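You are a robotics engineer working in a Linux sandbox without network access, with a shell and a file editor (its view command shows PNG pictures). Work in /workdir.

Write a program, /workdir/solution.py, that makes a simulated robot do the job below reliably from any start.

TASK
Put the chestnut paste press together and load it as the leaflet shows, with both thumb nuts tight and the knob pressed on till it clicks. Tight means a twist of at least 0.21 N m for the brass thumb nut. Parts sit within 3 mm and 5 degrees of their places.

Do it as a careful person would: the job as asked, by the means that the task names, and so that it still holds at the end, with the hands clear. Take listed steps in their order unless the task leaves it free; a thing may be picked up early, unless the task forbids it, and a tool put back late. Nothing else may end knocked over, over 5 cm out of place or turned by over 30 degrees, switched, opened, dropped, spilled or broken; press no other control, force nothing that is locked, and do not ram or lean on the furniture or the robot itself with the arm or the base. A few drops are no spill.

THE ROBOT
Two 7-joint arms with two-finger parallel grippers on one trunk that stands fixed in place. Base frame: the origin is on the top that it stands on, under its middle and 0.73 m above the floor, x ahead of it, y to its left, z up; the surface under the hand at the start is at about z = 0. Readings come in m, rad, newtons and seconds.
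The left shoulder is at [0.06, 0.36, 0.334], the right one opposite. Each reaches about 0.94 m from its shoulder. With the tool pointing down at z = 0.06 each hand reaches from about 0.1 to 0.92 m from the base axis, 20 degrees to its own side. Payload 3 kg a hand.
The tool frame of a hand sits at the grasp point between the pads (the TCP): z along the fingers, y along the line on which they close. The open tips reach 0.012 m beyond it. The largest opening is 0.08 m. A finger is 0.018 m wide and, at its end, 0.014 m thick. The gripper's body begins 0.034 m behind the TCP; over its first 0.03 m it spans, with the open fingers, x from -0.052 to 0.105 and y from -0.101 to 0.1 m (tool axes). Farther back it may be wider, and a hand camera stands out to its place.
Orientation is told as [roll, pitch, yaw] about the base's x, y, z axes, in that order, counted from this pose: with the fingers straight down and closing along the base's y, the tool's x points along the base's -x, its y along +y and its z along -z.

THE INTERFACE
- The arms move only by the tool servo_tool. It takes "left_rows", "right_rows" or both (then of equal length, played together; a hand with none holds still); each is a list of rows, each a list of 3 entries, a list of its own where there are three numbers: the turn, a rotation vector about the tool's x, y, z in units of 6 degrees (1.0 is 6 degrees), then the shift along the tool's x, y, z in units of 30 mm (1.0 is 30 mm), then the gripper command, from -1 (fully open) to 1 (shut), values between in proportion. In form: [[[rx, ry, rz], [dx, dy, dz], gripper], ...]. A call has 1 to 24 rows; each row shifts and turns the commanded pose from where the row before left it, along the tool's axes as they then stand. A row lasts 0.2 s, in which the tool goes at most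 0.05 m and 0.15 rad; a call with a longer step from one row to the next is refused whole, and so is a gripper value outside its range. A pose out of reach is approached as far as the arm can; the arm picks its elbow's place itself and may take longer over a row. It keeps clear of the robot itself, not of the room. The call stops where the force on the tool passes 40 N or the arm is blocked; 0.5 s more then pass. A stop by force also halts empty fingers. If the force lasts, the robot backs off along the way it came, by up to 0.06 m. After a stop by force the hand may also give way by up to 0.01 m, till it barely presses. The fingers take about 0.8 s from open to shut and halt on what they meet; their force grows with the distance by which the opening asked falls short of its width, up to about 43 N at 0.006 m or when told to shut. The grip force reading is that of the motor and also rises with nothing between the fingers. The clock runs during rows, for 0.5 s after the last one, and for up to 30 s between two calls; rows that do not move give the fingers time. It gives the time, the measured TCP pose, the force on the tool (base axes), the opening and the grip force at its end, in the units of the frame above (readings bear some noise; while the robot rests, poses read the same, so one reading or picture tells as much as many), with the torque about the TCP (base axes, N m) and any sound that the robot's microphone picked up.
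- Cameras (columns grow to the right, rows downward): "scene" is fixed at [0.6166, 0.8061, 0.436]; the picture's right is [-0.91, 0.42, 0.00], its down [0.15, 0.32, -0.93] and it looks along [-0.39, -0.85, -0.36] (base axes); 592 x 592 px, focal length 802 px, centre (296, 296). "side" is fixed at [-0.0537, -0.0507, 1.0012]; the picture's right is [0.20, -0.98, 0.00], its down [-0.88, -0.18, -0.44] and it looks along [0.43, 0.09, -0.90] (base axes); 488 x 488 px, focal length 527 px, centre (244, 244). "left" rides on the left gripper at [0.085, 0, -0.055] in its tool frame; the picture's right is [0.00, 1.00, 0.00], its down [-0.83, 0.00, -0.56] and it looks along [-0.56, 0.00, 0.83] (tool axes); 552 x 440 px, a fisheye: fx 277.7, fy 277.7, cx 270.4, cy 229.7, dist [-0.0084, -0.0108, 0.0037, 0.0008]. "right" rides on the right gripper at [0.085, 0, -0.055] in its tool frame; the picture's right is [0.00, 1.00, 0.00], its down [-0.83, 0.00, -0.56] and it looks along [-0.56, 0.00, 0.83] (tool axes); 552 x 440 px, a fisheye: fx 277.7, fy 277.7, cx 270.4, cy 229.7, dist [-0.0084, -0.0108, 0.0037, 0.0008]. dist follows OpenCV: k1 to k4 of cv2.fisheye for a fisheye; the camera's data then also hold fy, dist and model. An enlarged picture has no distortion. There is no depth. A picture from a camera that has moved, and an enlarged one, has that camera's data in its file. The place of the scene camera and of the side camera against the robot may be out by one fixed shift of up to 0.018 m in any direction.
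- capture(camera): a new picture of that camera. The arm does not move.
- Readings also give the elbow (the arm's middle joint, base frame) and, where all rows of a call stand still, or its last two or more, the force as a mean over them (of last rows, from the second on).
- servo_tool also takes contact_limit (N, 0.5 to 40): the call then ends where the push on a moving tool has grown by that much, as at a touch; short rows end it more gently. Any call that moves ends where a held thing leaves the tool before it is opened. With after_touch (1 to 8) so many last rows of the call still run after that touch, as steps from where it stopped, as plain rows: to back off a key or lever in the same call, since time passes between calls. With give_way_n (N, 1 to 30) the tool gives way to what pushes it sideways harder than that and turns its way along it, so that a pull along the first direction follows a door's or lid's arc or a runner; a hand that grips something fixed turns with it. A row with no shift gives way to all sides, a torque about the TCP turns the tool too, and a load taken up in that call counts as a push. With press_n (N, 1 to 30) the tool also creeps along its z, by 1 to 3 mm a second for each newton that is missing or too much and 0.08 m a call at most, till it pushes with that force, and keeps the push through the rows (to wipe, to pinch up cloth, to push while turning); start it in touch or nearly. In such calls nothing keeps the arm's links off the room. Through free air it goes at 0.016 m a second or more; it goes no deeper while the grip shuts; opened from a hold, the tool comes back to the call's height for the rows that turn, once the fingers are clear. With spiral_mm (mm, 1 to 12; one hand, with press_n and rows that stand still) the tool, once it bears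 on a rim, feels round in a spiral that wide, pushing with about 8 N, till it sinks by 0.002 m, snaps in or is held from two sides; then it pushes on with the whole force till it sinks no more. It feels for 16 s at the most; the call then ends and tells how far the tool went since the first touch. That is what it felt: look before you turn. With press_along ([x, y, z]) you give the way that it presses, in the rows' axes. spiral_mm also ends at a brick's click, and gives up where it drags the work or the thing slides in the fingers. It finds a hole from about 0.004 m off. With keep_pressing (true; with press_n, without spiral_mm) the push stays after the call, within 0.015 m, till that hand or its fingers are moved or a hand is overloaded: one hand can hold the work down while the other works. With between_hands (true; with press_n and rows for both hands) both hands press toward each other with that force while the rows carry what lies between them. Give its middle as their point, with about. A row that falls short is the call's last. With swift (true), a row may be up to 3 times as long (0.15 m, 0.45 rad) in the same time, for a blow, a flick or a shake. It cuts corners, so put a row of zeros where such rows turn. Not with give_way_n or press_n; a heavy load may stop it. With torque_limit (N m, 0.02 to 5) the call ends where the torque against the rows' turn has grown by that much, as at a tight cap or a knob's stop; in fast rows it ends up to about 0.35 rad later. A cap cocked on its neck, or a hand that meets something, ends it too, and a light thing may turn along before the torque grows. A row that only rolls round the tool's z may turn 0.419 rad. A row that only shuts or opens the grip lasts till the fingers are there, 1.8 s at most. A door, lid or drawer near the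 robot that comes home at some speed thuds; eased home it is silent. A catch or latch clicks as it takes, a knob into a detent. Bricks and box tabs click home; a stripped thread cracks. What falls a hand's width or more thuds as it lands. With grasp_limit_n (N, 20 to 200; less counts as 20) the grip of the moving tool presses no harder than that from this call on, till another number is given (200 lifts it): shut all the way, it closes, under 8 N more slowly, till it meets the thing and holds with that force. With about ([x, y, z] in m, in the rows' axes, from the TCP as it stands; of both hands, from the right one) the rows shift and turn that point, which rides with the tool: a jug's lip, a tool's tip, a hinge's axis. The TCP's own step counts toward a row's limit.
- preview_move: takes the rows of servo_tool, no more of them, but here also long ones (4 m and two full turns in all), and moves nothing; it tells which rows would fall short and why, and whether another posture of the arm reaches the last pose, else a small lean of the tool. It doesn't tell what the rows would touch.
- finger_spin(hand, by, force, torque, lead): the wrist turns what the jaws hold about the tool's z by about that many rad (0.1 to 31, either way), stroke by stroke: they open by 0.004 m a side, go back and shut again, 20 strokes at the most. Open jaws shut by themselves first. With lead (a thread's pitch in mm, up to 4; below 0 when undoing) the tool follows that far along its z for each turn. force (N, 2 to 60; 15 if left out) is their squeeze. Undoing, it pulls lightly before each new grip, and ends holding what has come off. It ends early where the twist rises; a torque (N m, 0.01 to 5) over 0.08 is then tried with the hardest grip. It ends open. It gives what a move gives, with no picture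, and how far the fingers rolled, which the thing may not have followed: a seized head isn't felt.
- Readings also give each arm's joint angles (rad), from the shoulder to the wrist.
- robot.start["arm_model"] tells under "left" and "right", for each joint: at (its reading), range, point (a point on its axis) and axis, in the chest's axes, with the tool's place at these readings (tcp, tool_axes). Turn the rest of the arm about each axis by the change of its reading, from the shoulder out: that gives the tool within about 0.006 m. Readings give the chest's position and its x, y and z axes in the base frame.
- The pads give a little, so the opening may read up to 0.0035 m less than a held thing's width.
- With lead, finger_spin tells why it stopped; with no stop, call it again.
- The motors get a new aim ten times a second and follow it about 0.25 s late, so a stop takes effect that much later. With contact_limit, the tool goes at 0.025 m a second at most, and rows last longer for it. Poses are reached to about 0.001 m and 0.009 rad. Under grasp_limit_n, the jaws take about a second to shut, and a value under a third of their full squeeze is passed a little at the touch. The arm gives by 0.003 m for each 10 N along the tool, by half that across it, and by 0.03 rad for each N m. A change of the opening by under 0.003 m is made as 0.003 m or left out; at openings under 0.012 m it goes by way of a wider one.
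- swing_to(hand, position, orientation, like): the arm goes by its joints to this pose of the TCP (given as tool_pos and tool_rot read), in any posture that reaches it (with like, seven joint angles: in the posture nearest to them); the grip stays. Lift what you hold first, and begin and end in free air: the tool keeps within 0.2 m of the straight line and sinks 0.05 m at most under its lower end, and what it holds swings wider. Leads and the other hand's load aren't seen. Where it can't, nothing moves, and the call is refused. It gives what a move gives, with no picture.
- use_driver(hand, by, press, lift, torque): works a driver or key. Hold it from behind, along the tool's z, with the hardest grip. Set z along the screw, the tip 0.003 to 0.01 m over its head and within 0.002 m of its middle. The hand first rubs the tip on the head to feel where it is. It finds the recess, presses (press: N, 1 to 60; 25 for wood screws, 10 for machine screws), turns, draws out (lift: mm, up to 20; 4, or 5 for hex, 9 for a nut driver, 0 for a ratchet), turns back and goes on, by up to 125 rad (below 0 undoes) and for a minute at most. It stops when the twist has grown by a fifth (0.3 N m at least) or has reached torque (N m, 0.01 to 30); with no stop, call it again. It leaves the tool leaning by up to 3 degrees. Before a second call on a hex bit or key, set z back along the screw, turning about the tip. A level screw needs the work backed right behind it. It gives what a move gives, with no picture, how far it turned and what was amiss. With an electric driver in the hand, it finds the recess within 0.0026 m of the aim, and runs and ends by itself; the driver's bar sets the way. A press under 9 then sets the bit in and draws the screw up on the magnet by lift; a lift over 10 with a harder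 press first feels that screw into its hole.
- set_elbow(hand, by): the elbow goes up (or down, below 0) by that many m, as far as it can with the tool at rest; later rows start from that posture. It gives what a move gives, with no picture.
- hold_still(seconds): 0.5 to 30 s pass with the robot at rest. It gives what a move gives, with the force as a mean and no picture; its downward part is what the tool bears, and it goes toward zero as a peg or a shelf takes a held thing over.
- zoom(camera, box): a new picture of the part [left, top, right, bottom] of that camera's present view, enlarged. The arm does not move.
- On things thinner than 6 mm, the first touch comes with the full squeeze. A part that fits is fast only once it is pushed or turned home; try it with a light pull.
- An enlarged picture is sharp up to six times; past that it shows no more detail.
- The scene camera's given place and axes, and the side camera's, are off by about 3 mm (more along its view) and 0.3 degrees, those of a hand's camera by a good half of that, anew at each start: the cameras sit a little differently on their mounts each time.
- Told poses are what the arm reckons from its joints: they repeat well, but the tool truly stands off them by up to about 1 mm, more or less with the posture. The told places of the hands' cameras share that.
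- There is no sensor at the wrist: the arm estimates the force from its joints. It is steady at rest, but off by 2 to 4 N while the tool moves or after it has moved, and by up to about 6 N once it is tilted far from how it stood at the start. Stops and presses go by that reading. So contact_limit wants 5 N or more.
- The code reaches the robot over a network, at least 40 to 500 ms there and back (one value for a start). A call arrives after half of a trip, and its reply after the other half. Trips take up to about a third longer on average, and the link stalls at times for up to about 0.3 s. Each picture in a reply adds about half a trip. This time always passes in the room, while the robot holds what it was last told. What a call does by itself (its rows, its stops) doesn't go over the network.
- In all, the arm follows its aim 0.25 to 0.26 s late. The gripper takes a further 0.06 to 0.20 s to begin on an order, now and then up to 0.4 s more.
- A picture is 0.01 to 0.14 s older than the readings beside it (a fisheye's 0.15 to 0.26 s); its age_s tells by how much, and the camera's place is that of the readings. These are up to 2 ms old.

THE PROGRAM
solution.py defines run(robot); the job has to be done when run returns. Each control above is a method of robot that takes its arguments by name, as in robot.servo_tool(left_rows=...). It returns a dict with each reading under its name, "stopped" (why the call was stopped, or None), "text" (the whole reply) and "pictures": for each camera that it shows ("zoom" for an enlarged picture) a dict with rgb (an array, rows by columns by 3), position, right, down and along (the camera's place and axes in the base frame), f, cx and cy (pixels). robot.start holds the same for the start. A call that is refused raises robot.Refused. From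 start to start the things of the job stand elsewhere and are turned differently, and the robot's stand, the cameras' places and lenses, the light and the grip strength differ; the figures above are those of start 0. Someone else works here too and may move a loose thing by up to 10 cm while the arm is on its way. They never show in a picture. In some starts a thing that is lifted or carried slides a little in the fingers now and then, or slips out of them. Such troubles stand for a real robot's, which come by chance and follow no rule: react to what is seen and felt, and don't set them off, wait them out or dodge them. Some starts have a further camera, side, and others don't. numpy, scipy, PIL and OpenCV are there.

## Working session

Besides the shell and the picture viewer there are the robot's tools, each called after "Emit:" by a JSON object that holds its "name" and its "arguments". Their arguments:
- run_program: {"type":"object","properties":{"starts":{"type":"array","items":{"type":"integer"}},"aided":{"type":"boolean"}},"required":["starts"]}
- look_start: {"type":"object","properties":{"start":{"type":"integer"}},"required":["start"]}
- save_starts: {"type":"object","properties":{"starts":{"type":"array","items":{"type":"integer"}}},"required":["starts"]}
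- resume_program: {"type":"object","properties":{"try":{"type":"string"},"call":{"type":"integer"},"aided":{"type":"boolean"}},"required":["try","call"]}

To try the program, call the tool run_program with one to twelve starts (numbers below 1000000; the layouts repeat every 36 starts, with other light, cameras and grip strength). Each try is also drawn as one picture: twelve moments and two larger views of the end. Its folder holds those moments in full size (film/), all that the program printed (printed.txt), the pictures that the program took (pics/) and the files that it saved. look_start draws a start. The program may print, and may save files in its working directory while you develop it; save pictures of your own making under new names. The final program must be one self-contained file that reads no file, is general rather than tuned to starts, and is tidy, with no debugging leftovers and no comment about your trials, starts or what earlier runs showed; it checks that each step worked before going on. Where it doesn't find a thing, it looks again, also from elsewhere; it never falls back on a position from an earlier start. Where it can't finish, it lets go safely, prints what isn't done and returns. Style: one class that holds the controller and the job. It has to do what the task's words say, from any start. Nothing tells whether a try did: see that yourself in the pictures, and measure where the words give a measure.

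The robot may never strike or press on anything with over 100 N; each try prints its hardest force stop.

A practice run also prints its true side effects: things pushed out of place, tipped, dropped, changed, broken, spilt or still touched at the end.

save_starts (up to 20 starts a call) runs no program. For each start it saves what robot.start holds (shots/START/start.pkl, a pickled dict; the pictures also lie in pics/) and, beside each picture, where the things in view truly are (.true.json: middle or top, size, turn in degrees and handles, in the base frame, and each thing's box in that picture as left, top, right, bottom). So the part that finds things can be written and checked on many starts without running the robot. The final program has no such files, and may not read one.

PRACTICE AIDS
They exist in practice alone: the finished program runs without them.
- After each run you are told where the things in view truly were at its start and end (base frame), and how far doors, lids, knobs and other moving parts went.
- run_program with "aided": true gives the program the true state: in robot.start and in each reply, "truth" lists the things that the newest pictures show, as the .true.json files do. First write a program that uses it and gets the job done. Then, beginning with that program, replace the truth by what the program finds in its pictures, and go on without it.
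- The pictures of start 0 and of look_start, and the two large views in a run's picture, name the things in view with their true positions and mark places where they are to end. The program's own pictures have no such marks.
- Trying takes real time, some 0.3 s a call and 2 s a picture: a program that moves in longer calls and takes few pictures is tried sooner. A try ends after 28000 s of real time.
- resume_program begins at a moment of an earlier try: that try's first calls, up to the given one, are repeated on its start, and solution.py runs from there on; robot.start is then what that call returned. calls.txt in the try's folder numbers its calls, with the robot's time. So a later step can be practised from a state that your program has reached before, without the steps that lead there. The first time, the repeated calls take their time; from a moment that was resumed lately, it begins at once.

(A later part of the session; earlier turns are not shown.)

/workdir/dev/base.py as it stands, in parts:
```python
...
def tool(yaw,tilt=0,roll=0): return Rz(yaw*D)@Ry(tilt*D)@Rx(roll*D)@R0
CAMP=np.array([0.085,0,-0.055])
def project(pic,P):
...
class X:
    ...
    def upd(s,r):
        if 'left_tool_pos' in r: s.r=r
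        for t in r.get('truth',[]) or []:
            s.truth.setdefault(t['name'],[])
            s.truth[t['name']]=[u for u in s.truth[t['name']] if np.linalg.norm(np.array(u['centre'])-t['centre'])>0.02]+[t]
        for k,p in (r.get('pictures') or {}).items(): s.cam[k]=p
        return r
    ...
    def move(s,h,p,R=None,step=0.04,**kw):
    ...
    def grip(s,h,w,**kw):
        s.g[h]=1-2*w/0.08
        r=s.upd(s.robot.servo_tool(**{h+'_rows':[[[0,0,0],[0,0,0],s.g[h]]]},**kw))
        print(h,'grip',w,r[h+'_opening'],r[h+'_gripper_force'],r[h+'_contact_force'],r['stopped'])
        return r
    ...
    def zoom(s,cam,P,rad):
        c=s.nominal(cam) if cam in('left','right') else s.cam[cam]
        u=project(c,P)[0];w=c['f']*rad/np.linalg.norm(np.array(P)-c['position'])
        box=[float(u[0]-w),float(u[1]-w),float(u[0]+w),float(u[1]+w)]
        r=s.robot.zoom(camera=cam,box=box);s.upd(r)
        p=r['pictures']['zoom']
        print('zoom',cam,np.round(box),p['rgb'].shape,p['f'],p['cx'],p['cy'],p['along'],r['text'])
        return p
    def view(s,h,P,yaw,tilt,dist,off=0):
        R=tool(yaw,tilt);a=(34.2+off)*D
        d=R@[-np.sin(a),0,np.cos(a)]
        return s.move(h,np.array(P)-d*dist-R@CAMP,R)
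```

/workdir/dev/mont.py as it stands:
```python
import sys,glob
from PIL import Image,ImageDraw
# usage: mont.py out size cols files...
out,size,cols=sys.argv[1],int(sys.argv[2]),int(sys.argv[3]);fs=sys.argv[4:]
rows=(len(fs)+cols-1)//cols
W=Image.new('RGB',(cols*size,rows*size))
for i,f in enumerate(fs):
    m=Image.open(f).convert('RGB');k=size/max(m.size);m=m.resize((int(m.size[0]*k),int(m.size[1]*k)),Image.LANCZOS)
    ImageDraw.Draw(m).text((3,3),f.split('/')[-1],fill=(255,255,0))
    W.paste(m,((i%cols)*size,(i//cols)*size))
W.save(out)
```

View /workdir/pics/a.png

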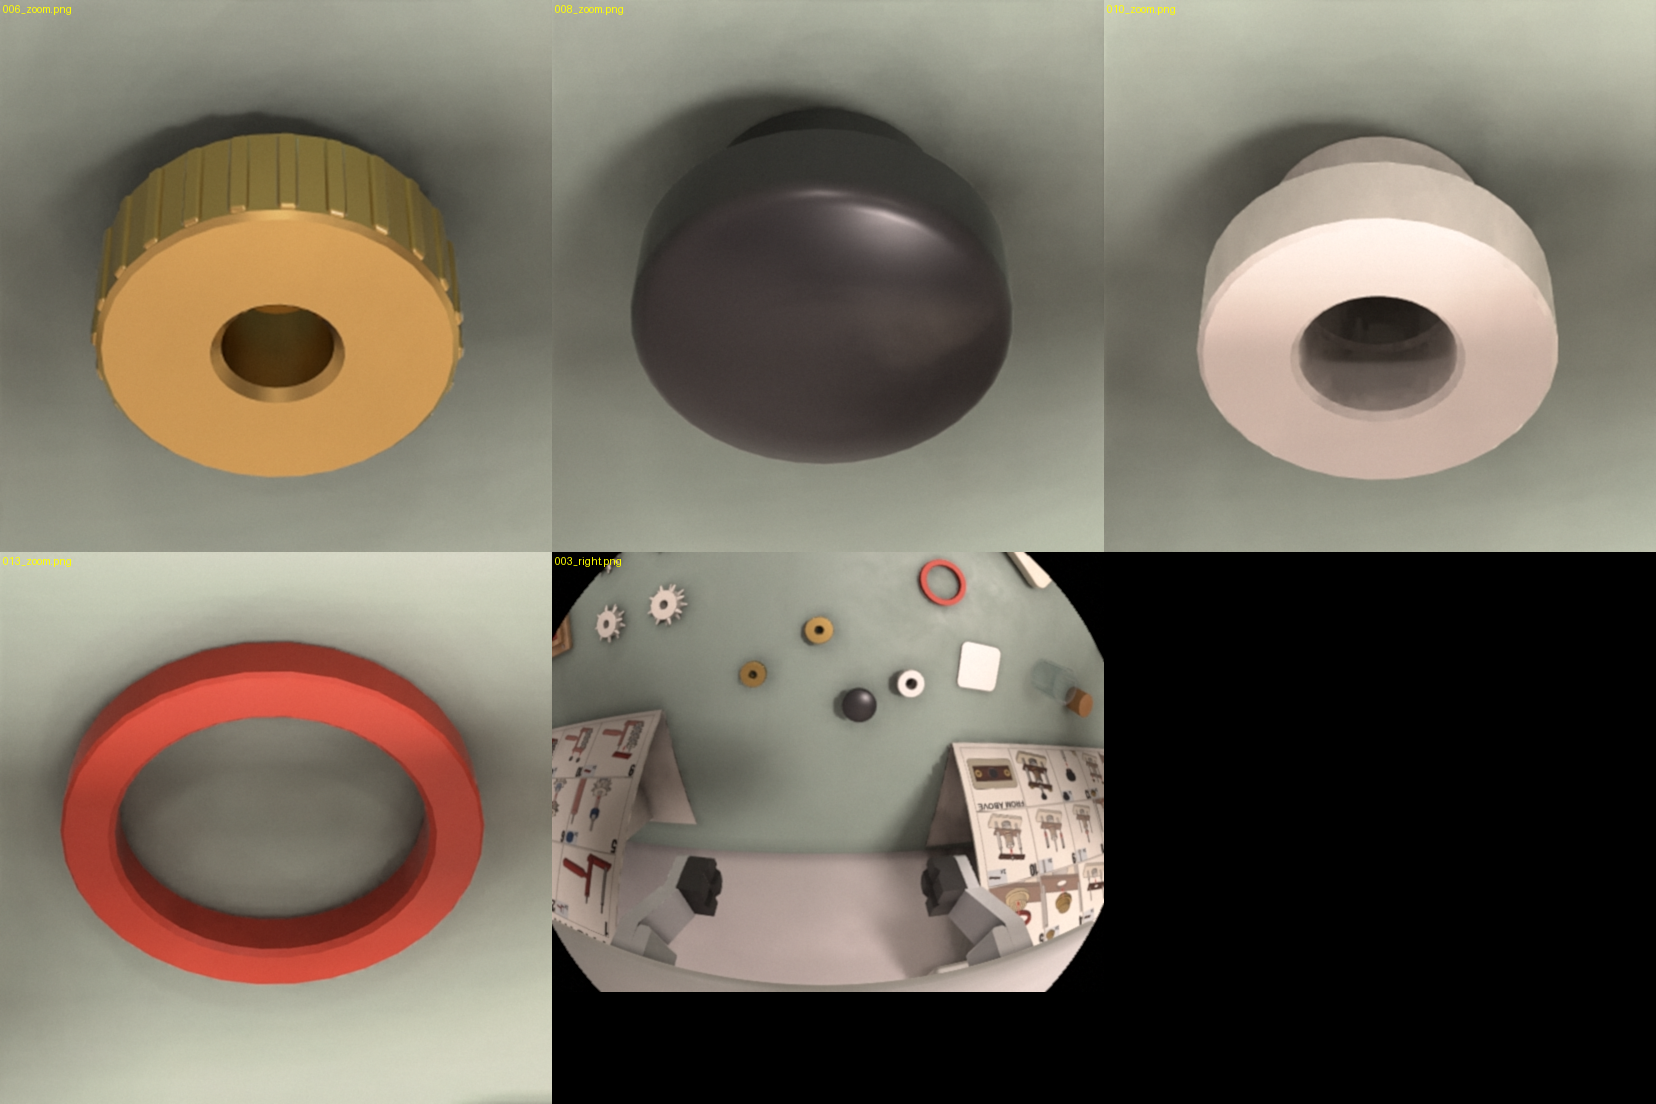

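View /workdir/runs/003_start0/film.png

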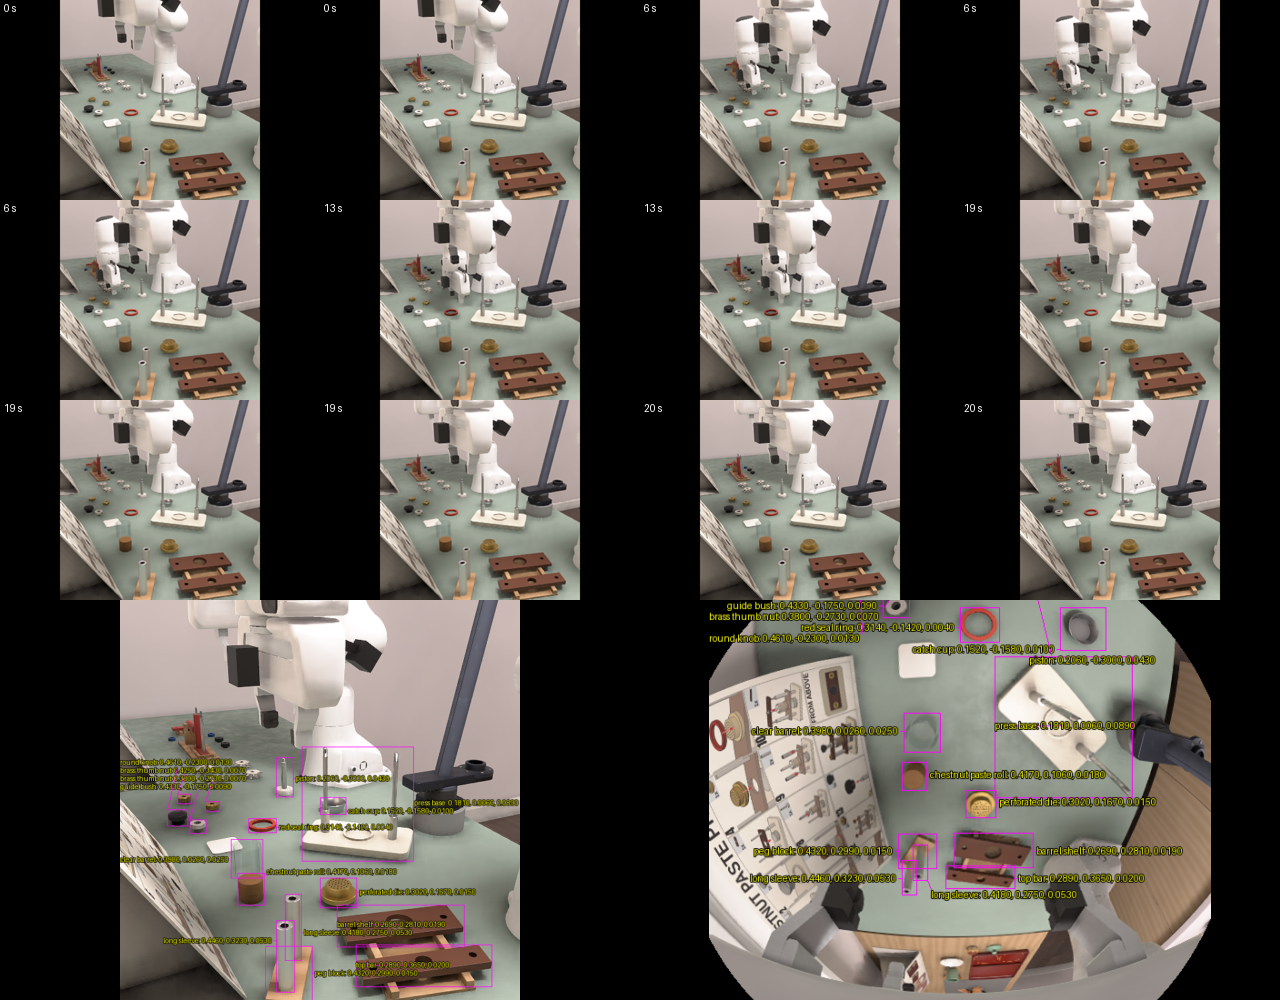

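```bash
cd /workdir; python3 - <<'EOF'
s=open('dev/base.py').read()
s=s.replace("        r=s.robot.zoom(camera=cam,box=box);s.upd(r)","        H,W=c['rgb'].shape[:2];box=[float(np.clip(b,0,m)) for b,m in zip(box,(W,H,W,H))]\n        r=s.robot.zoom(camera=cam,box=box);s.upd(r)")
open('dev/base.py','w').write(s)
EOF
cat > dev/e2.py <<'EOF'
def run(robot):
    x=X(robot)
    T=lambda n,i=0: np.array(x.truth[n][i]['centre'])
    x.move('left',[0.42,0.45,0.4],tool(0))
    # hand pictures
    P=np.array([0.38,-0.02,0.28])
    for yaw in (0,90,180,-90+360-180-180):
        if yaw==-90: x.move('right',P,tool(45))
        x.move('right',P,tool(yaw))
        x.zoom('scene',P+[0,0,0.0]-[0,0,0.08]*np.array(1),0.1) if False else None
    x.move('right',[0.45,-0.1,0.3],tool(0))
    x.move('right',[0.40,-0.1,0.06],tool(0))
    for yaw in (-25,65,155):
        x.move('right',[0.38,-0.2,0.25],tool(yaw))
        x.move('right',[0.38,-0.2,0.08],tool(yaw))
        x.zoom('scene',[0.38,-0.2,0.2],0.16)
        x.zoom('scene',[0.38,-0.2,0.11],0.06)
        x.move('right',[0.38,-0.2,0.25],tool(yaw))
    robot.zoom(camera='right',box=[100,280,200,380])
    x.grip('right',0.02)
    robot.zoom(camera='right',box=[200,270,340,410])
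EOF
python3 - <<'EOF'
s=open('/workdir/dev/e2.py').read()
i=s.index("    P=np.array");j=s.index("    for yaw in (-25")
open('/workdir/dev/e2.py','w').write(s[:i]+s[j:])
EOF
cat dev/base.py dev/e2.py > solution.py
```

```text
(no output)
```

Emit:
{"name": "run_program", "arguments": {"starts": [0], "aided": true}}

```text
start 0: the program ran to its end; ended at 31 s after 19 calls; force stops 0; side effects: none; picture: runs/004_start0/film.png
truly, at the start (base frame, m): press base middle [0.181, 0.006, 0.089], turned 140.0 degrees; catch cup middle [0.152, -0.158, 0.01], turned -56.0 degrees; barrel shelf middle [0.269, 0.281, 0.019], turned -13.0 degrees; perforated die middle [0.302, 0.167, 0.015], turned 177.0 degrees; red seal ring middle [0.314, -0.142, 0.004], turned -94.0 degrees; clear barrel middle [0.398, 0.026, 0.025], turned 164.0 degrees; chestnut paste roll middle [0.417, 0.106, 0.018], turned 11.0 degrees; piston middle [0.206, -0.3, 0.043], turned 98.0 degrees; long sleeve middle [0.446, 0.323, 0.053], turned -121.0 degrees; long sleeve middle [0.418, 0.275, 0.053], turned -121.0 degrees; top bar middle [0.289, 0.365, 0.02], turned -13.0 degrees; guide bush middle [0.433, -0.175, 0.009], turned 98.0 degrees; brass thumb nut middle [0.38, -0.273, 0.007], turned 87.0 degrees; brass thumb nut middle [0.425, -0.343, 0.007], turned -160.0 degrees; round knob middle [0.461, -0.23, 0.013], turned -99.0 degrees; press leaflet middle [0.595, 0.109, 0.133], turned -88.0 degrees
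truly, at the end (base frame, m): press base middle [0.181, 0.006, 0.089], turned 140.0 degrees; catch cup middle [0.152, -0.158, 0.01], turned -56.0 degrees; barrel shelf middle [0.269, 0.281, 0.019], turned -13.0 degrees; perforated die middle [0.302, 0.167, 0.015], turned 177.0 degrees; red seal ring middle [0.314, -0.142, 0.004], turned -94.0 degrees; clear barrel middle [0.398, 0.026, 0.025], turned 164.0 degrees; chestnut paste roll middle [0.417, 0.106, 0.018], turned 11.0 degrees; piston middle [0.206, -0.3, 0.043], turned 98.0 degrees; long sleeve middle [0.446, 0.323, 0.053], turned -121.0 degrees; long sleeve middle [0.418, 0.275, 0.053], turned -121.0 degrees; top bar middle [0.289, 0.365, 0.02], turned -13.0 degrees; guide bush middle [0.433, -0.175, 0.009], turned 98.0 degrees; brass thumb nut middle [0.38, -0.273, 0.007], turned 87.0 degrees; brass thumb nut middle [0.425, -0.343, 0.007], turned -160.0 degrees; round knob middle [0.461, -0.23, 0.013], turned -99.0 degrees; paste board middle [0.406, -0.085, 0.002], turned -90.0 degrees
left move [0.42 0.45 0.4 ] err mm [0.3 0.4 0.5] rot [-0.004  0.     0.   ] F [-1.6, -0.7, -0.9] None [] t 1.8
right move [ 0.38 -0.2   0.25] err mm [-0.4 -0.3  0.2] rot [0.0027 0.001  0.0023] F [-1.2, 1.1, 0.3] None [] t 4.4
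right move [ 0.38 -0.2   0.08] err mm [ 0.2 -0.2  0.4] rot [-0.0019  0.0031 -0.0017] F [-1.0, 1.2, 1.4] None [] t 6.7
zoom scene [ 11.  66. 253. 308.] (592, 592, 3) 1961.7 696.7 563.1 [-0.3945 -0.847  -0.3564] 2.45 times; it has an f, cx and cy of its own
zoom scene [ 93. 209. 182. 298.] (592, 592, 3) 5346.0 1354.7 578.7 [-0.3945 -0.847  -0.3564] 6.67 times; it has an f, cx and cy of its own
right move [ 0.38 -0.2   0.25] err mm [-0.8 -0.3 -0.1] rot [ 0.0001 -0.0045 -0.0047] F [-2.7, 1.2, 1.3] None [] t 10.0
right move [ 0.38 -0.2   0.25] err mm [ 0.7  0.2 -0.7] rot [0.     0.     0.0055] F [-1.8, 0.3, -1.1] None [] t 13.6
right move [ 0.38 -0.2   0.08] err mm [-1.   0.5  0.3] rot [-0.001   0.0027 -0.0035] F [-1.3, -0.6, 0.9] None [] t 15.7
zoom scene [ 11.  66. 253. 308.] (592, 592, 3) 1961.7 696.7 563.1 [-0.3945 -0.847  -0.3564] 2.45 times; it has an f, cx and cy of its own
zoom scene [ 93. 209. 182. 298.] (592, 592, 3) 5346.0 1354.7 578.7 [-0.3945 -0.847  -0.3564] 6.67 times; it has an f, cx and cy of its own
right move [ 0.38 -0.2   0.25] err mm [-0.1 -1.  -0.9] rot [ 0.001  -0.0049  0.0035] F [-1.2, 0.1, 0.9] None [] t 19.0
right move [ 0.38 -0.2   0.25] err mm [0.6 0.5 1.3] rot [ 0.0008  0.0018 -0.0013] F [-2.4, 0.3, -0.6] None [] t 22.5
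right move [ 0.38 -0.2   0.08] err mm [-0.5 -0.3 -0.3] rot [ 0.0017  0.0036 -0.0013] F [-2.0, -0.6, 0.2] None [] t 24.4
zoom scene [ 11.  66. 253. 308.] (592, 592, 3) 1961.7 696.7 563.1 [-0.3945 -0.847  -0.3564] 2.45 times; it has an f, cx and cy of its own
zoom scene [ 93. 209. 182. 298.] (592, 592, 3) 5346.0 1354.7 578.7 [-0.3945 -0.847  -0.3564] 6.67 times; it has an f, cx and cy of its own
right move [ 0.38 -0.2   0.25] err mm [ 0.   0.6 -0.3] rot [ 0.0008  0.0018 -0.0033] F [-3.0, -0.5, 0.9] None [] t 27.6
right grip 0.02 0.0205 0.0 [-3.1, -0.4, 1.3] None
```

```bash
cd /workdir; d=$(ls -d runs/* | tail -1); python3 dev/mont.py pics/a.png 592 3 $(ls $d/pics/*zoom.png)
```

```text
(no output)
```

View /workdir/pics/a.png

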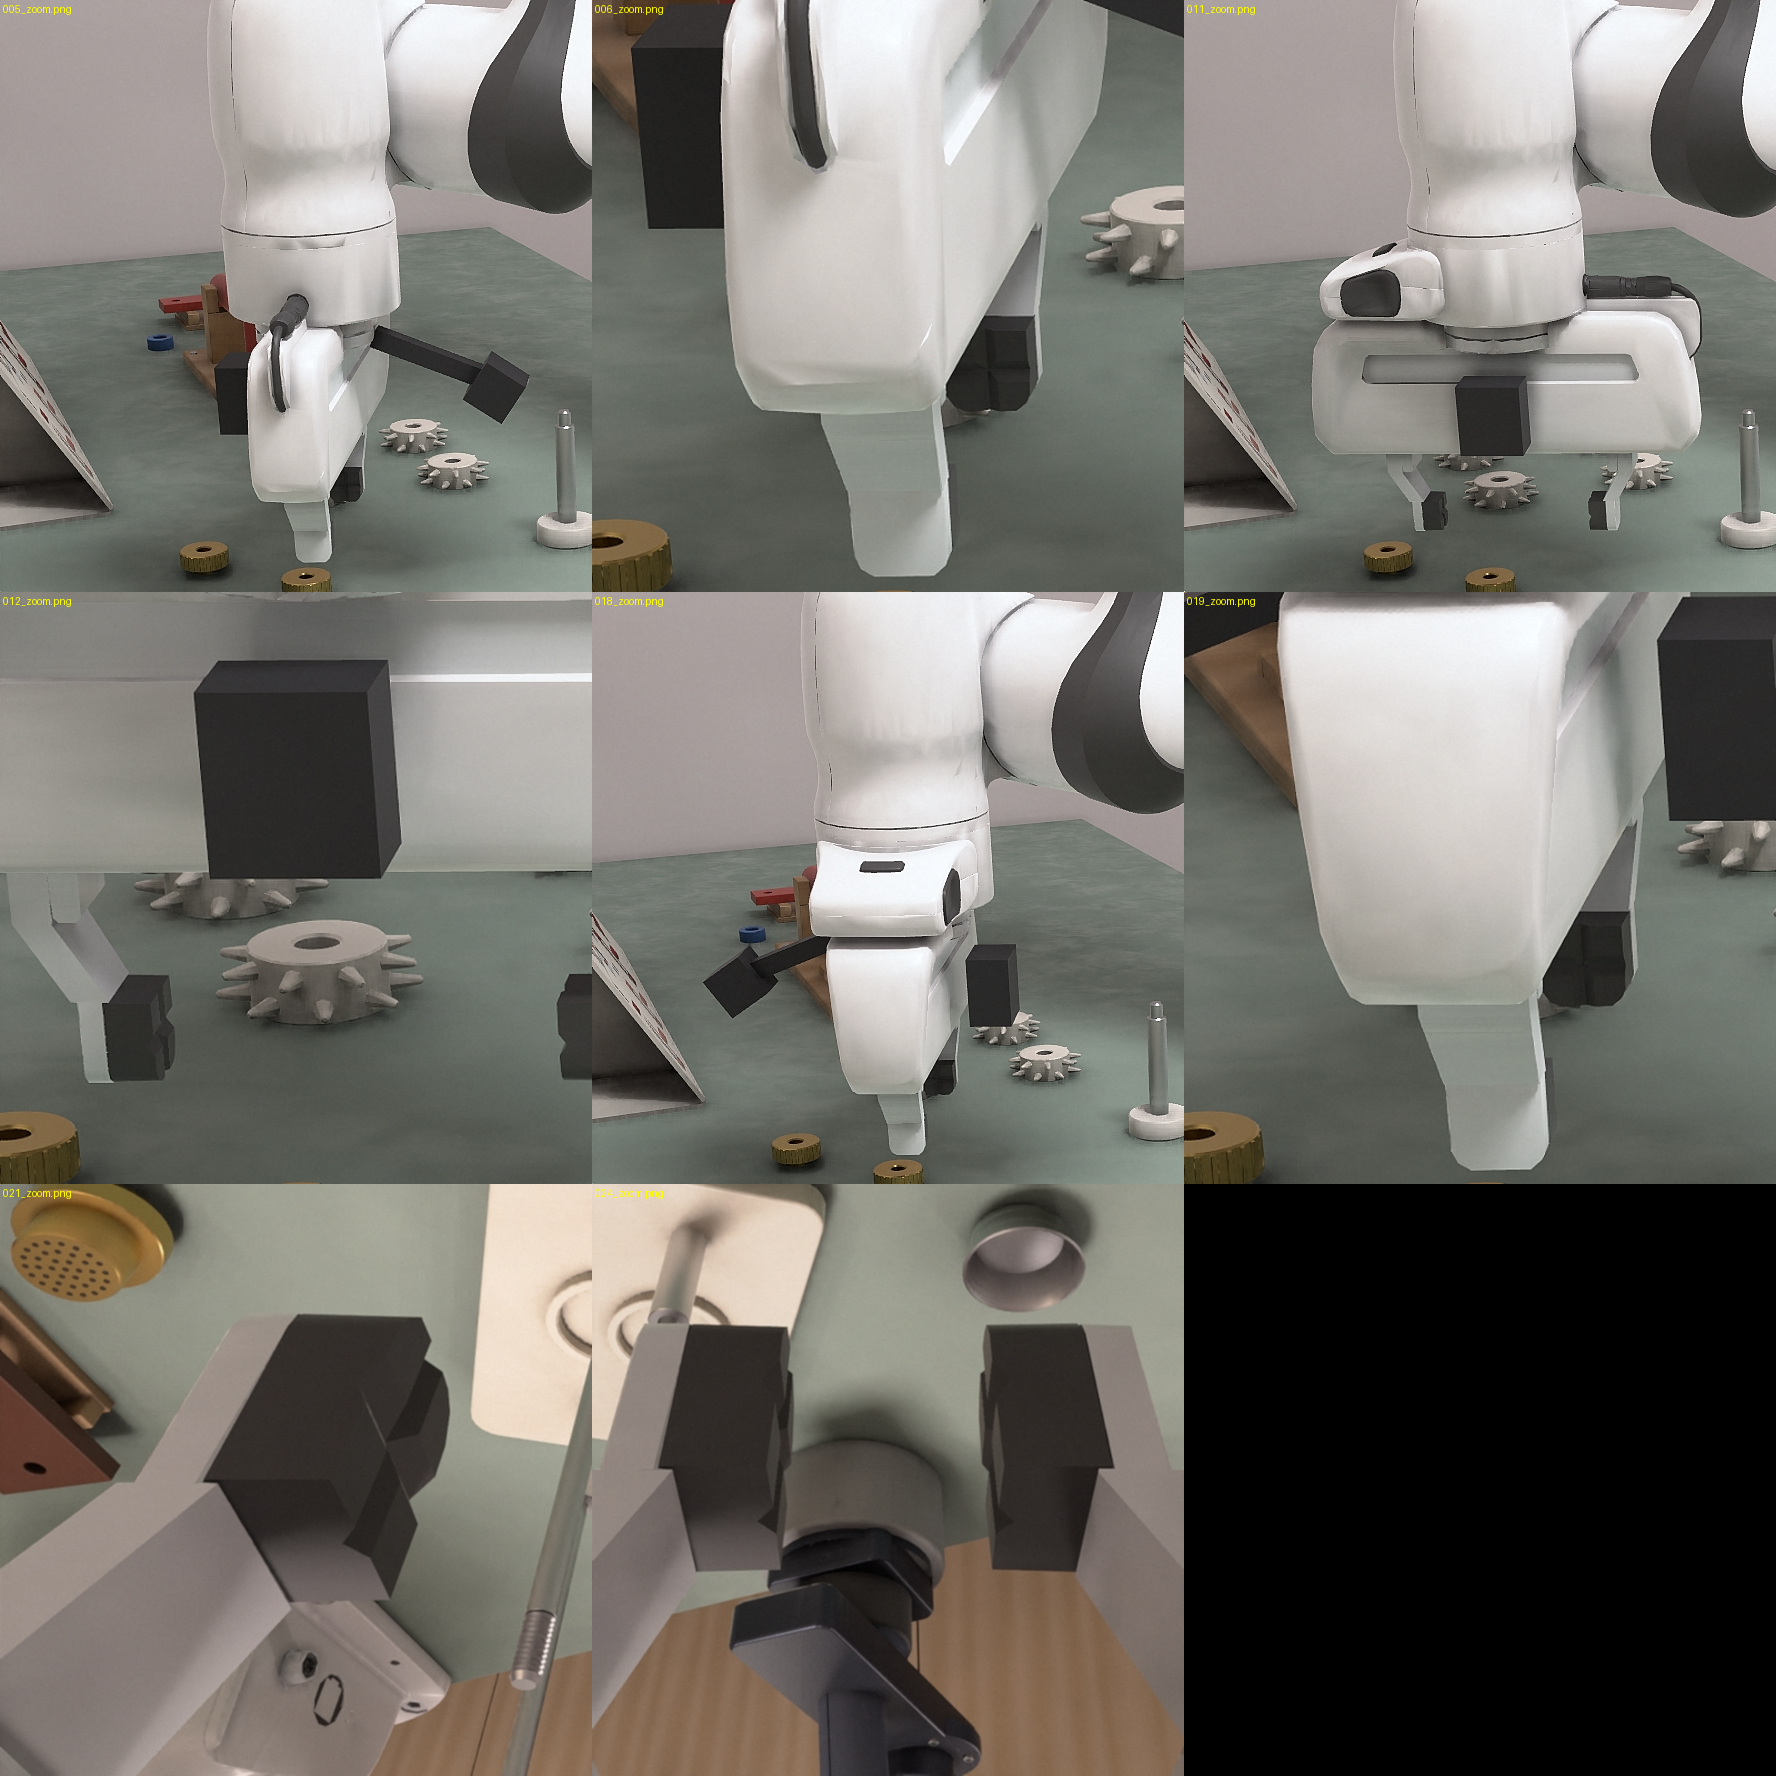

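```bash
cd /workdir; cat > dev/e3.py <<'EOF'
def run(robot):
    x=X(robot)
    T=lambda n,i=0: np.array(x.truth[n][i]['centre'])
    out=[]
    def Z(cam,name,P,rad):
        p=x.zoom(cam,P,rad);out.append((name,cam,p,x.r))
    x.move('left',[0.42,0.45,0.4],tool(0))
    b=T('press base');b[2]=0;u=np.array([np.cos(140*D),np.sin(140*D),0])
    for n,rad in (('perforated die',.04),('clear barrel',.05),('piston',.06),('catch cup',.05),('guide bush',.05),('chestnut paste roll',.04),('long sleeve',.06),('barrel shelf',.09),('top bar',.09)):
        Z('scene',n,T(n),rad)
    Z('scene','base',b+[0,0,.085],.12)
    Z('scene','post',b-u*.062+[0,0,.16],.05)
    Z('scene','spacer',b-u*.04+[0,0,.03],.05)
    # right hand
    h='right'
    x.move(h,[0.4,-0.25,0.3],tool(0))
    x.move(h,[0.4,-0.1,0.3],tool(90))
    for n,rad,yaw,d in (('clear barrel',.045,90,.16),('chestnut paste roll',.035,90,.16),('perforated die',.038,110,.16)):
        P=T(n)
        x.view(h,P+[0,0,.15],yaw,0,d,4);x.view(h,P,yaw,0,d,4);Z(h,n,P,rad);x.view(h,P+[0,0,.15],yaw,0,d,4)
    x.move(h,[0.3,0.0,0.35],tool(110))
    x.view(h,b+[0,0,.05],140,0,.3,-5);Z(h,'base',b+[0,0,.05],.13)
    x.view(h,b-u*.062+[0,0,.17],140,0,.12,10);Z(h,'post',b-u*.062+[0,0,.165],.025)
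    x.move(h,[0.3,-0.1,0.35],tool(110))
    x.move(h,[0.3,-0.15,0.25],tool(160))
    P=T('catch cup');x.view(h,P,170,0,.18,0);Z(h,'cup',P,.038)
    x.move(h,[0.3,-0.2,0.25],tool(180))
    x.move(h,[0.33,-0.3,0.2],tool(180))
    P=T('piston');x.view(h,P,180,0,.18,0);Z(h,'piston',P,.05);Z(h,'piston',P+[0,0,.035],.018)
    x.move(h,[0.45,-0.3,0.3],tool(90))
    h='left'
    x.move(h,[0.4,0.3,0.3],tool(0))
    P=T('barrel shelf');x.move(h,[0.35,0.3,0.3],tool(-80));x.view(h,P,-103,0,.2,-5);Z(h,'shelf',P,.085)
    P=T('top bar');x.view(h,P,-103,0,.2,-5);Z(h,'bar',P,.085)
    x.move(h,[0.35,0.3,0.3],tool(0))
    P=T('long sleeve');x.view(h,P+[0,0,.04],0,0,.14,0);Z(h,'sleeve',P+[0,0,.03],.025);Z(h,'sleeve',P,.07)
    pickle.dump(out,open('views.pkl','wb'))
EOF
cat dev/base.py dev/e3.py > solution.py
```

```text
(no output)
```

Emit:
{"name": "run_program", "arguments": {"starts": [0], "aided": true}}

```text
start 0: the program ran to its end; ended at 74 s after 52 calls; force stops 0; side effects: none; picture: runs/005_start0/film.png
truly, at the start (base frame, m): press base middle [0.181, 0.006, 0.089], turned 140.0 degrees; catch cup middle [0.152, -0.158, 0.01], turned -56.0 degrees; barrel shelf middle [0.269, 0.281, 0.019], turned -13.0 degrees; perforated die middle [0.302, 0.167, 0.015], turned 177.0 degrees; red seal ring middle [0.314, -0.142, 0.004], turned -94.0 degrees; clear barrel middle [0.398, 0.026, 0.025], turned 164.0 degrees; chestnut paste roll middle [0.417, 0.106, 0.018], turned 11.0 degrees; piston middle [0.206, -0.3, 0.043], turned 98.0 degrees; long sleeve middle [0.446, 0.323, 0.053], turned -121.0 degrees; long sleeve middle [0.418, 0.275, 0.053], turned -121.0 degrees; top bar middle [0.289, 0.365, 0.02], turned -13.0 degrees; guide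 bush middle [0.433, -0.175, 0.009], turned 98.0 degrees; brass thumb nut middle [0.38, -0.273, 0.007], turned 87.0 degrees; brass thumb nut middle [0.425, -0.343, 0.007], turned -160.0 degrees; round knob middle [0.461, -0.23, 0.013], turned -99.0 degrees; press leaflet middle [0.595, 0.109, 0.133], turned -88.0 degrees
truly, at the end (base frame, m): press base middle [0.181, 0.006, 0.089], turned 140.0 degrees; catch cup middle [0.152, -0.158, 0.01], turned -56.0 degrees; barrel shelf middle [0.269, 0.281, 0.019], turned -13.0 degrees; perforated die middle [0.302, 0.167, 0.015], turned 177.0 degrees; red seal ring middle [0.314, -0.142, 0.004], turned -94.0 degrees; clear barrel middle [0.398, 0.026, 0.025], turned 164.0 degrees; chestnut paste roll middle [0.417, 0.106, 0.018], turned 11.0 degrees; piston middle [0.206, -0.3, 0.043], turned 98.0 degrees; long sleeve middle [0.446, 0.323, 0.053], turned -121.0 degrees; long sleeve middle [0.418, 0.275, 0.053], turned -121.0 degrees; top bar middle [0.289, 0.365, 0.02], turned -13.0 degrees; guide bush middle [0.433, -0.175, 0.009], turned 98.0 degrees; brass thumb nut middle [0.38, -0.273, 0.007], turned 87.0 degrees; brass thumb nut middle [0.425, -0.343, 0.007], turned -160.0 degrees; round knob middle [0.461, -0.23, 0.013], turned -99.0 degrees; peg block middle [0.432, 0.299, 0.015], turned -121.0 degrees
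1   0.35] err mm [0.3 0.1 0.7] rot [ 0.0054 -0.0002  0.0031] F [-1.2, -0.5, -0.4] None [] t 41.4
right move [ 0.3  -0.15  0.25] err mm [-0.6 -0.6 -0.8] rot [-0.0028  0.001  -0.0035] F [-3.1, -0.4, -0.2] None [] t 43.9
right move [ 0.1679 -0.1608  0.1039] err mm [47.1  4.2 51.2] rot [-0.0077 -0.0025 -0.0611] F [-2.8, -0.7, -1.2] None [] t 48.2
zoom right [245. 197. 330. 282.] (552, 552, 3) 1760.2 164.7 211.1 [-0.5458  0.1253 -0.8285] 6.34 times; it has an f, cx and cy of its own
right move [ 0.3  -0.2   0.25] err mm [ 0.9 -0.8  0. ] rot [ 0.003   0.007  -0.0016] F [-0.5, 0.7, -0.8] None [] t 50.6
right move [ 0.33 -0.3   0.2 ] err mm [-0.8  0.2  0.6] rot [ 0.002   0.002  -0.0016] F [-2.0, -1.1, -2.0] None [] t 52.1
right move [ 0.2222 -0.3     0.1369] err mm [91.5  1.1 53.7] rot [-0.003  -0.003  -0.0016] F [-2.0, -1.4, 0.1] None [] t 53.3
zoom right [222. 226. 321. 325.] (552, 552, 3) 1461.6 271.0 19.9 [-5.615e-01 -6.000e-04 -8.275e-01] 5.26 times; it has an f, cx and cy of its own
zoom right [252. 282. 291. 321.] (552, 552, 3) 2059.2 267.5 -275.2 [-5.616e-01 -5.000e-04 -8.274e-01] 7.42 times; it has an f, cx and cy of its own
right move [ 0.45 -0.3   0.3 ] err mm [ 0.1  0.4 -0.9] rot [-0.003   0.009  -0.0018] F [-2.0, -0.7, -1.1] None [] t 57.9
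left move [0.4 0.3 0.3] err mm [-0.6  0.6 -0.4] rot [0.004 0.    0.   ] F [-1.2, 0.1, 0.5] None [] t 59.9
left move [0.35 0.3  0.3 ] err mm [0.3 0.  0.2] rot [-0.0066 -0.0032 -0.0057] F [-0.8, 0.1, -0.2] None [] t 62.8
left move [0.2718 0.2932 0.1386] err mm [32.7  1.7 67.3] rot [0.0003 0.002  0.1747] F [-3.0, 0.3, 0.4] None [] t 65.1
zoom left [145.  85. 323. 263.] (552, 552, 3) 724.4 396.3 457.3 [-0.0319 -0.5601 -0.8279] 2.61 times; it has an f, cx and cy of its own
left move [0.2918 0.3772 0.1396] err mm [ 12.6 -82.1  66.4] rot [0.0025 0.0037 0.1767] F [-3.1, 0.6, 0.6] None [] t 67.0
zoom left [151.   0. 346. 181.] (552, 552, 3) 526.9 343.6 645.8 [-0.0318 -0.5602 -0.8278] 1.90 times; it has an f, cx and cy of its own
left move [0.35 0.3  0.3 ] err mm [-0.3  0.9 -0.4] rot [-0.002 -0.002 -0.003] F [-2.2, 0.0, -0.5] None [] t 71.0
left move [0.4523 0.323  0.1538] err mm [ 0.8 -1.   0.1] rot [-0.002  0.002 -0.009] F [-2.4, 0.0, -0.6] None [] t 72.9
zoom left [226. 171. 319. 265.] (552, 552, 3) 1593.8 263.7 345.7 [ 0.561  -0.0025 -0.8279] 5.74 times; it has an f, cx and cy of its own
zoom left [161.  81. 384. 304.] (552, 552, 3) 577.4 270.7 375.0 [ 0.5612 -0.0026 -0.8277] 2.08 times; it has an f, cx and cy of its own
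```

```bash
cd /workdir; d=$(ls -d runs/* | tail -1); grep move $d/printed.txt | cut -c1-150; python3 dev/mont.py pics/a.png 500 4 $(ls $d/pics/*zoom.png | head -12);python3 dev/mont.py pics/b.png 500 4 $(ls $d/pics/*zoom.png | tail -n +13)
```

```text
left move [0.42 0.45 0.4 ] err mm [0.4 0.3 0. ] rot [-0.002  0.     0.   ] F [-1.8, -0.3, -0.2] None [] t 2.0
right move [ 0.4  -0.25  0.3 ] err mm [-0.3 -0.1 -0.2] rot [-0.    -0.005 -0.002] F [-1.1, -0.6, 0.0] None [] t 12.2
right move [ 0.4 -0.1  0.3] err mm [ 0.1 -0.5  0.6] rot [-0.      0.005   0.0052] F [-1.6, -0.5, 0.6] None [] t 15.5
right move [0.398  0.0121 0.2457] err mm [-0.2  0.2  0.2] rot [0.002  0.005  0.0022] F [-2.1, -0.5, 0.4] None [] t 17.4
right move [0.398  0.0121 0.0957] err mm [0.7 0.3 0.4] rot [-0.     -0.002  -0.0068] F [-1.5, -0.1, 1.1] None [] t 19.1
right move [0.398  0.0121 0.2457] err mm [-0.6 -0.6 -0. ] rot [-0.004  -0.002   0.0042] F [-2.3, 0.3, 0.7] None [] t 21.5
right move [0.417  0.0921 0.2387] err mm [0.9 0.7 0.5] rot [ 0.     -0.003   0.0022] F [-2.8, -0.4, -0.2] None [] t 23.1
right move [0.417  0.0921 0.0887] err mm [-0.9 -0.2 -0.8] rot [ 0.005   0.007  -0.0058] F [-1.2, 0.6, -0.3] None [] t 24.8
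right move [0.417  0.0921 0.2387] err mm [-0.8  0.   0.9] rot [ 0.     -0.005   0.0032] F [-1.3, -0.2, 0.5] None [] t 27.2
right move [0.3068 0.1539 0.2357] err mm [ 0.2  0.4 -0.4] rot [0.     0.     0.0001] F [-1.5, -0.4, 0.0] None [] t 29.0
right move [0.3068 0.1539 0.0857] err mm [-0.9 -0.7 -0.1] rot [0.     0.     0.0001] F [-1.0, -1.6, 0.0] None [] t 30.7
right move [0.3068 0.1539 0.2357] err mm [ 1.2 -0.6  0.5] rot [ 0.      0.     -0.0019] F [-1.2, 1.1, -0.6] None [] t 33.1
right move [0.3  0.   0.35] err mm [-0.2  0.6  0.1] rot [ 0.0026 -0.0012 -0.0019] F [-2.5, 0.8, -1.0] None [] t 35.1
right move [ 0.228  -0.0334  0.2569] err mm [-0.4 -0.2  0.3] rot [-0.0038  0.0032  0.0075] F [0.3, -1.0, 0.0] None [] t 36.9
right move [ 0.2275 -0.033   0.201 ] err mm [ 0.3 -0.  -0.2] rot [ 0.0006  0.0008 -0.0055] F [-3.0, 0.0, 0.5] None [] t 38.8
right move [ 0.3  -0.1   0.35] err mm [0.3 0.1 0.7] rot [ 0.0054 -0.0002  0.0031] F [-1.2, -0.5, -0.4] None [] t 41.4
right move [ 0.3  -0.15  0.25] err mm [-0.6 -0.6 -0.8] rot [-0.0028  0.001  -0.0035] F [-3.1, -0.4, -0.2] None [] t 43.9
right move [ 0.1679 -0.1608  0.1039] err mm [47.1  4.2 51.2] rot [-0.0077 -0.0025 -0.0611] F [-2.8, -0.7, -1.2] None [] t 48.2
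right move [ 0.3  -0.2   0.25] err mm [ 0.9 -0.8  0. ] rot [ 0.003   0.007  -0.0016] F [-0.5, 0.7, -0.8] None [] t 50.6
right move [ 0.33 -0.3   0.2 ] err mm [-0.8  0.2  0.6] rot [ 0.002   0.002  -0.0016] F [-2.0, -1.1, -2.0] None [] t 52.1
right move [ 0.2222 -0.3     0.1369] err mm [91.5  1.1 53.7] rot [-0.003  -0.003  -0.0016] F [-2.0, -1.4, 0.1] None [] t 53.3
right move [ 0.45 -0.3   0.3 ] err mm [ 0.1  0.4 -0.9] rot [-0.003   0.009  -0.0018] F [-2.0, -0.7, -1.1] None [] t 57.9
left move [0.4 0.3 0.3] err mm [-0.6  0.6 -0.4] rot [0.004 0.    0.   ] F [-1.2, 0.1, 0.5] None [] t 59.9
left move [0.35 0.3  0.3 ] err mm [0.3 0.  0.2] rot [-0.0066 -0.0032 -0.0057] F [-0.8, 0.1, -0.2] None [] t 62.8
left move [0.2718 0.2932 0.1386] err mm [32.7  1.7 67.3] rot [0.0003 0.002  0.1747] F [-3.0, 0.3, 0.4] None [] t 65.1
left move [0.2918 0.3772 0.1396] err mm [ 12.6 -82.1  66.4] rot [0.0025 0.0037 0.1767] F [-3.1, 0.6, 0.6] None [] t 67.0
left move [0.35 0.3  0.3 ] err mm [-0.3  0.9 -0.4] rot [-0.002 -0.002 -0.003] F [-2.2, 0.0, -0.5] None [] t 71.0
left move [0.4523 0.323  0.1538] err mm [ 0.8 -1.   0.1] rot [-0.002  0.002 -0.009] F [-2.4, 0.0, -0.6] None [] t 72.9
```

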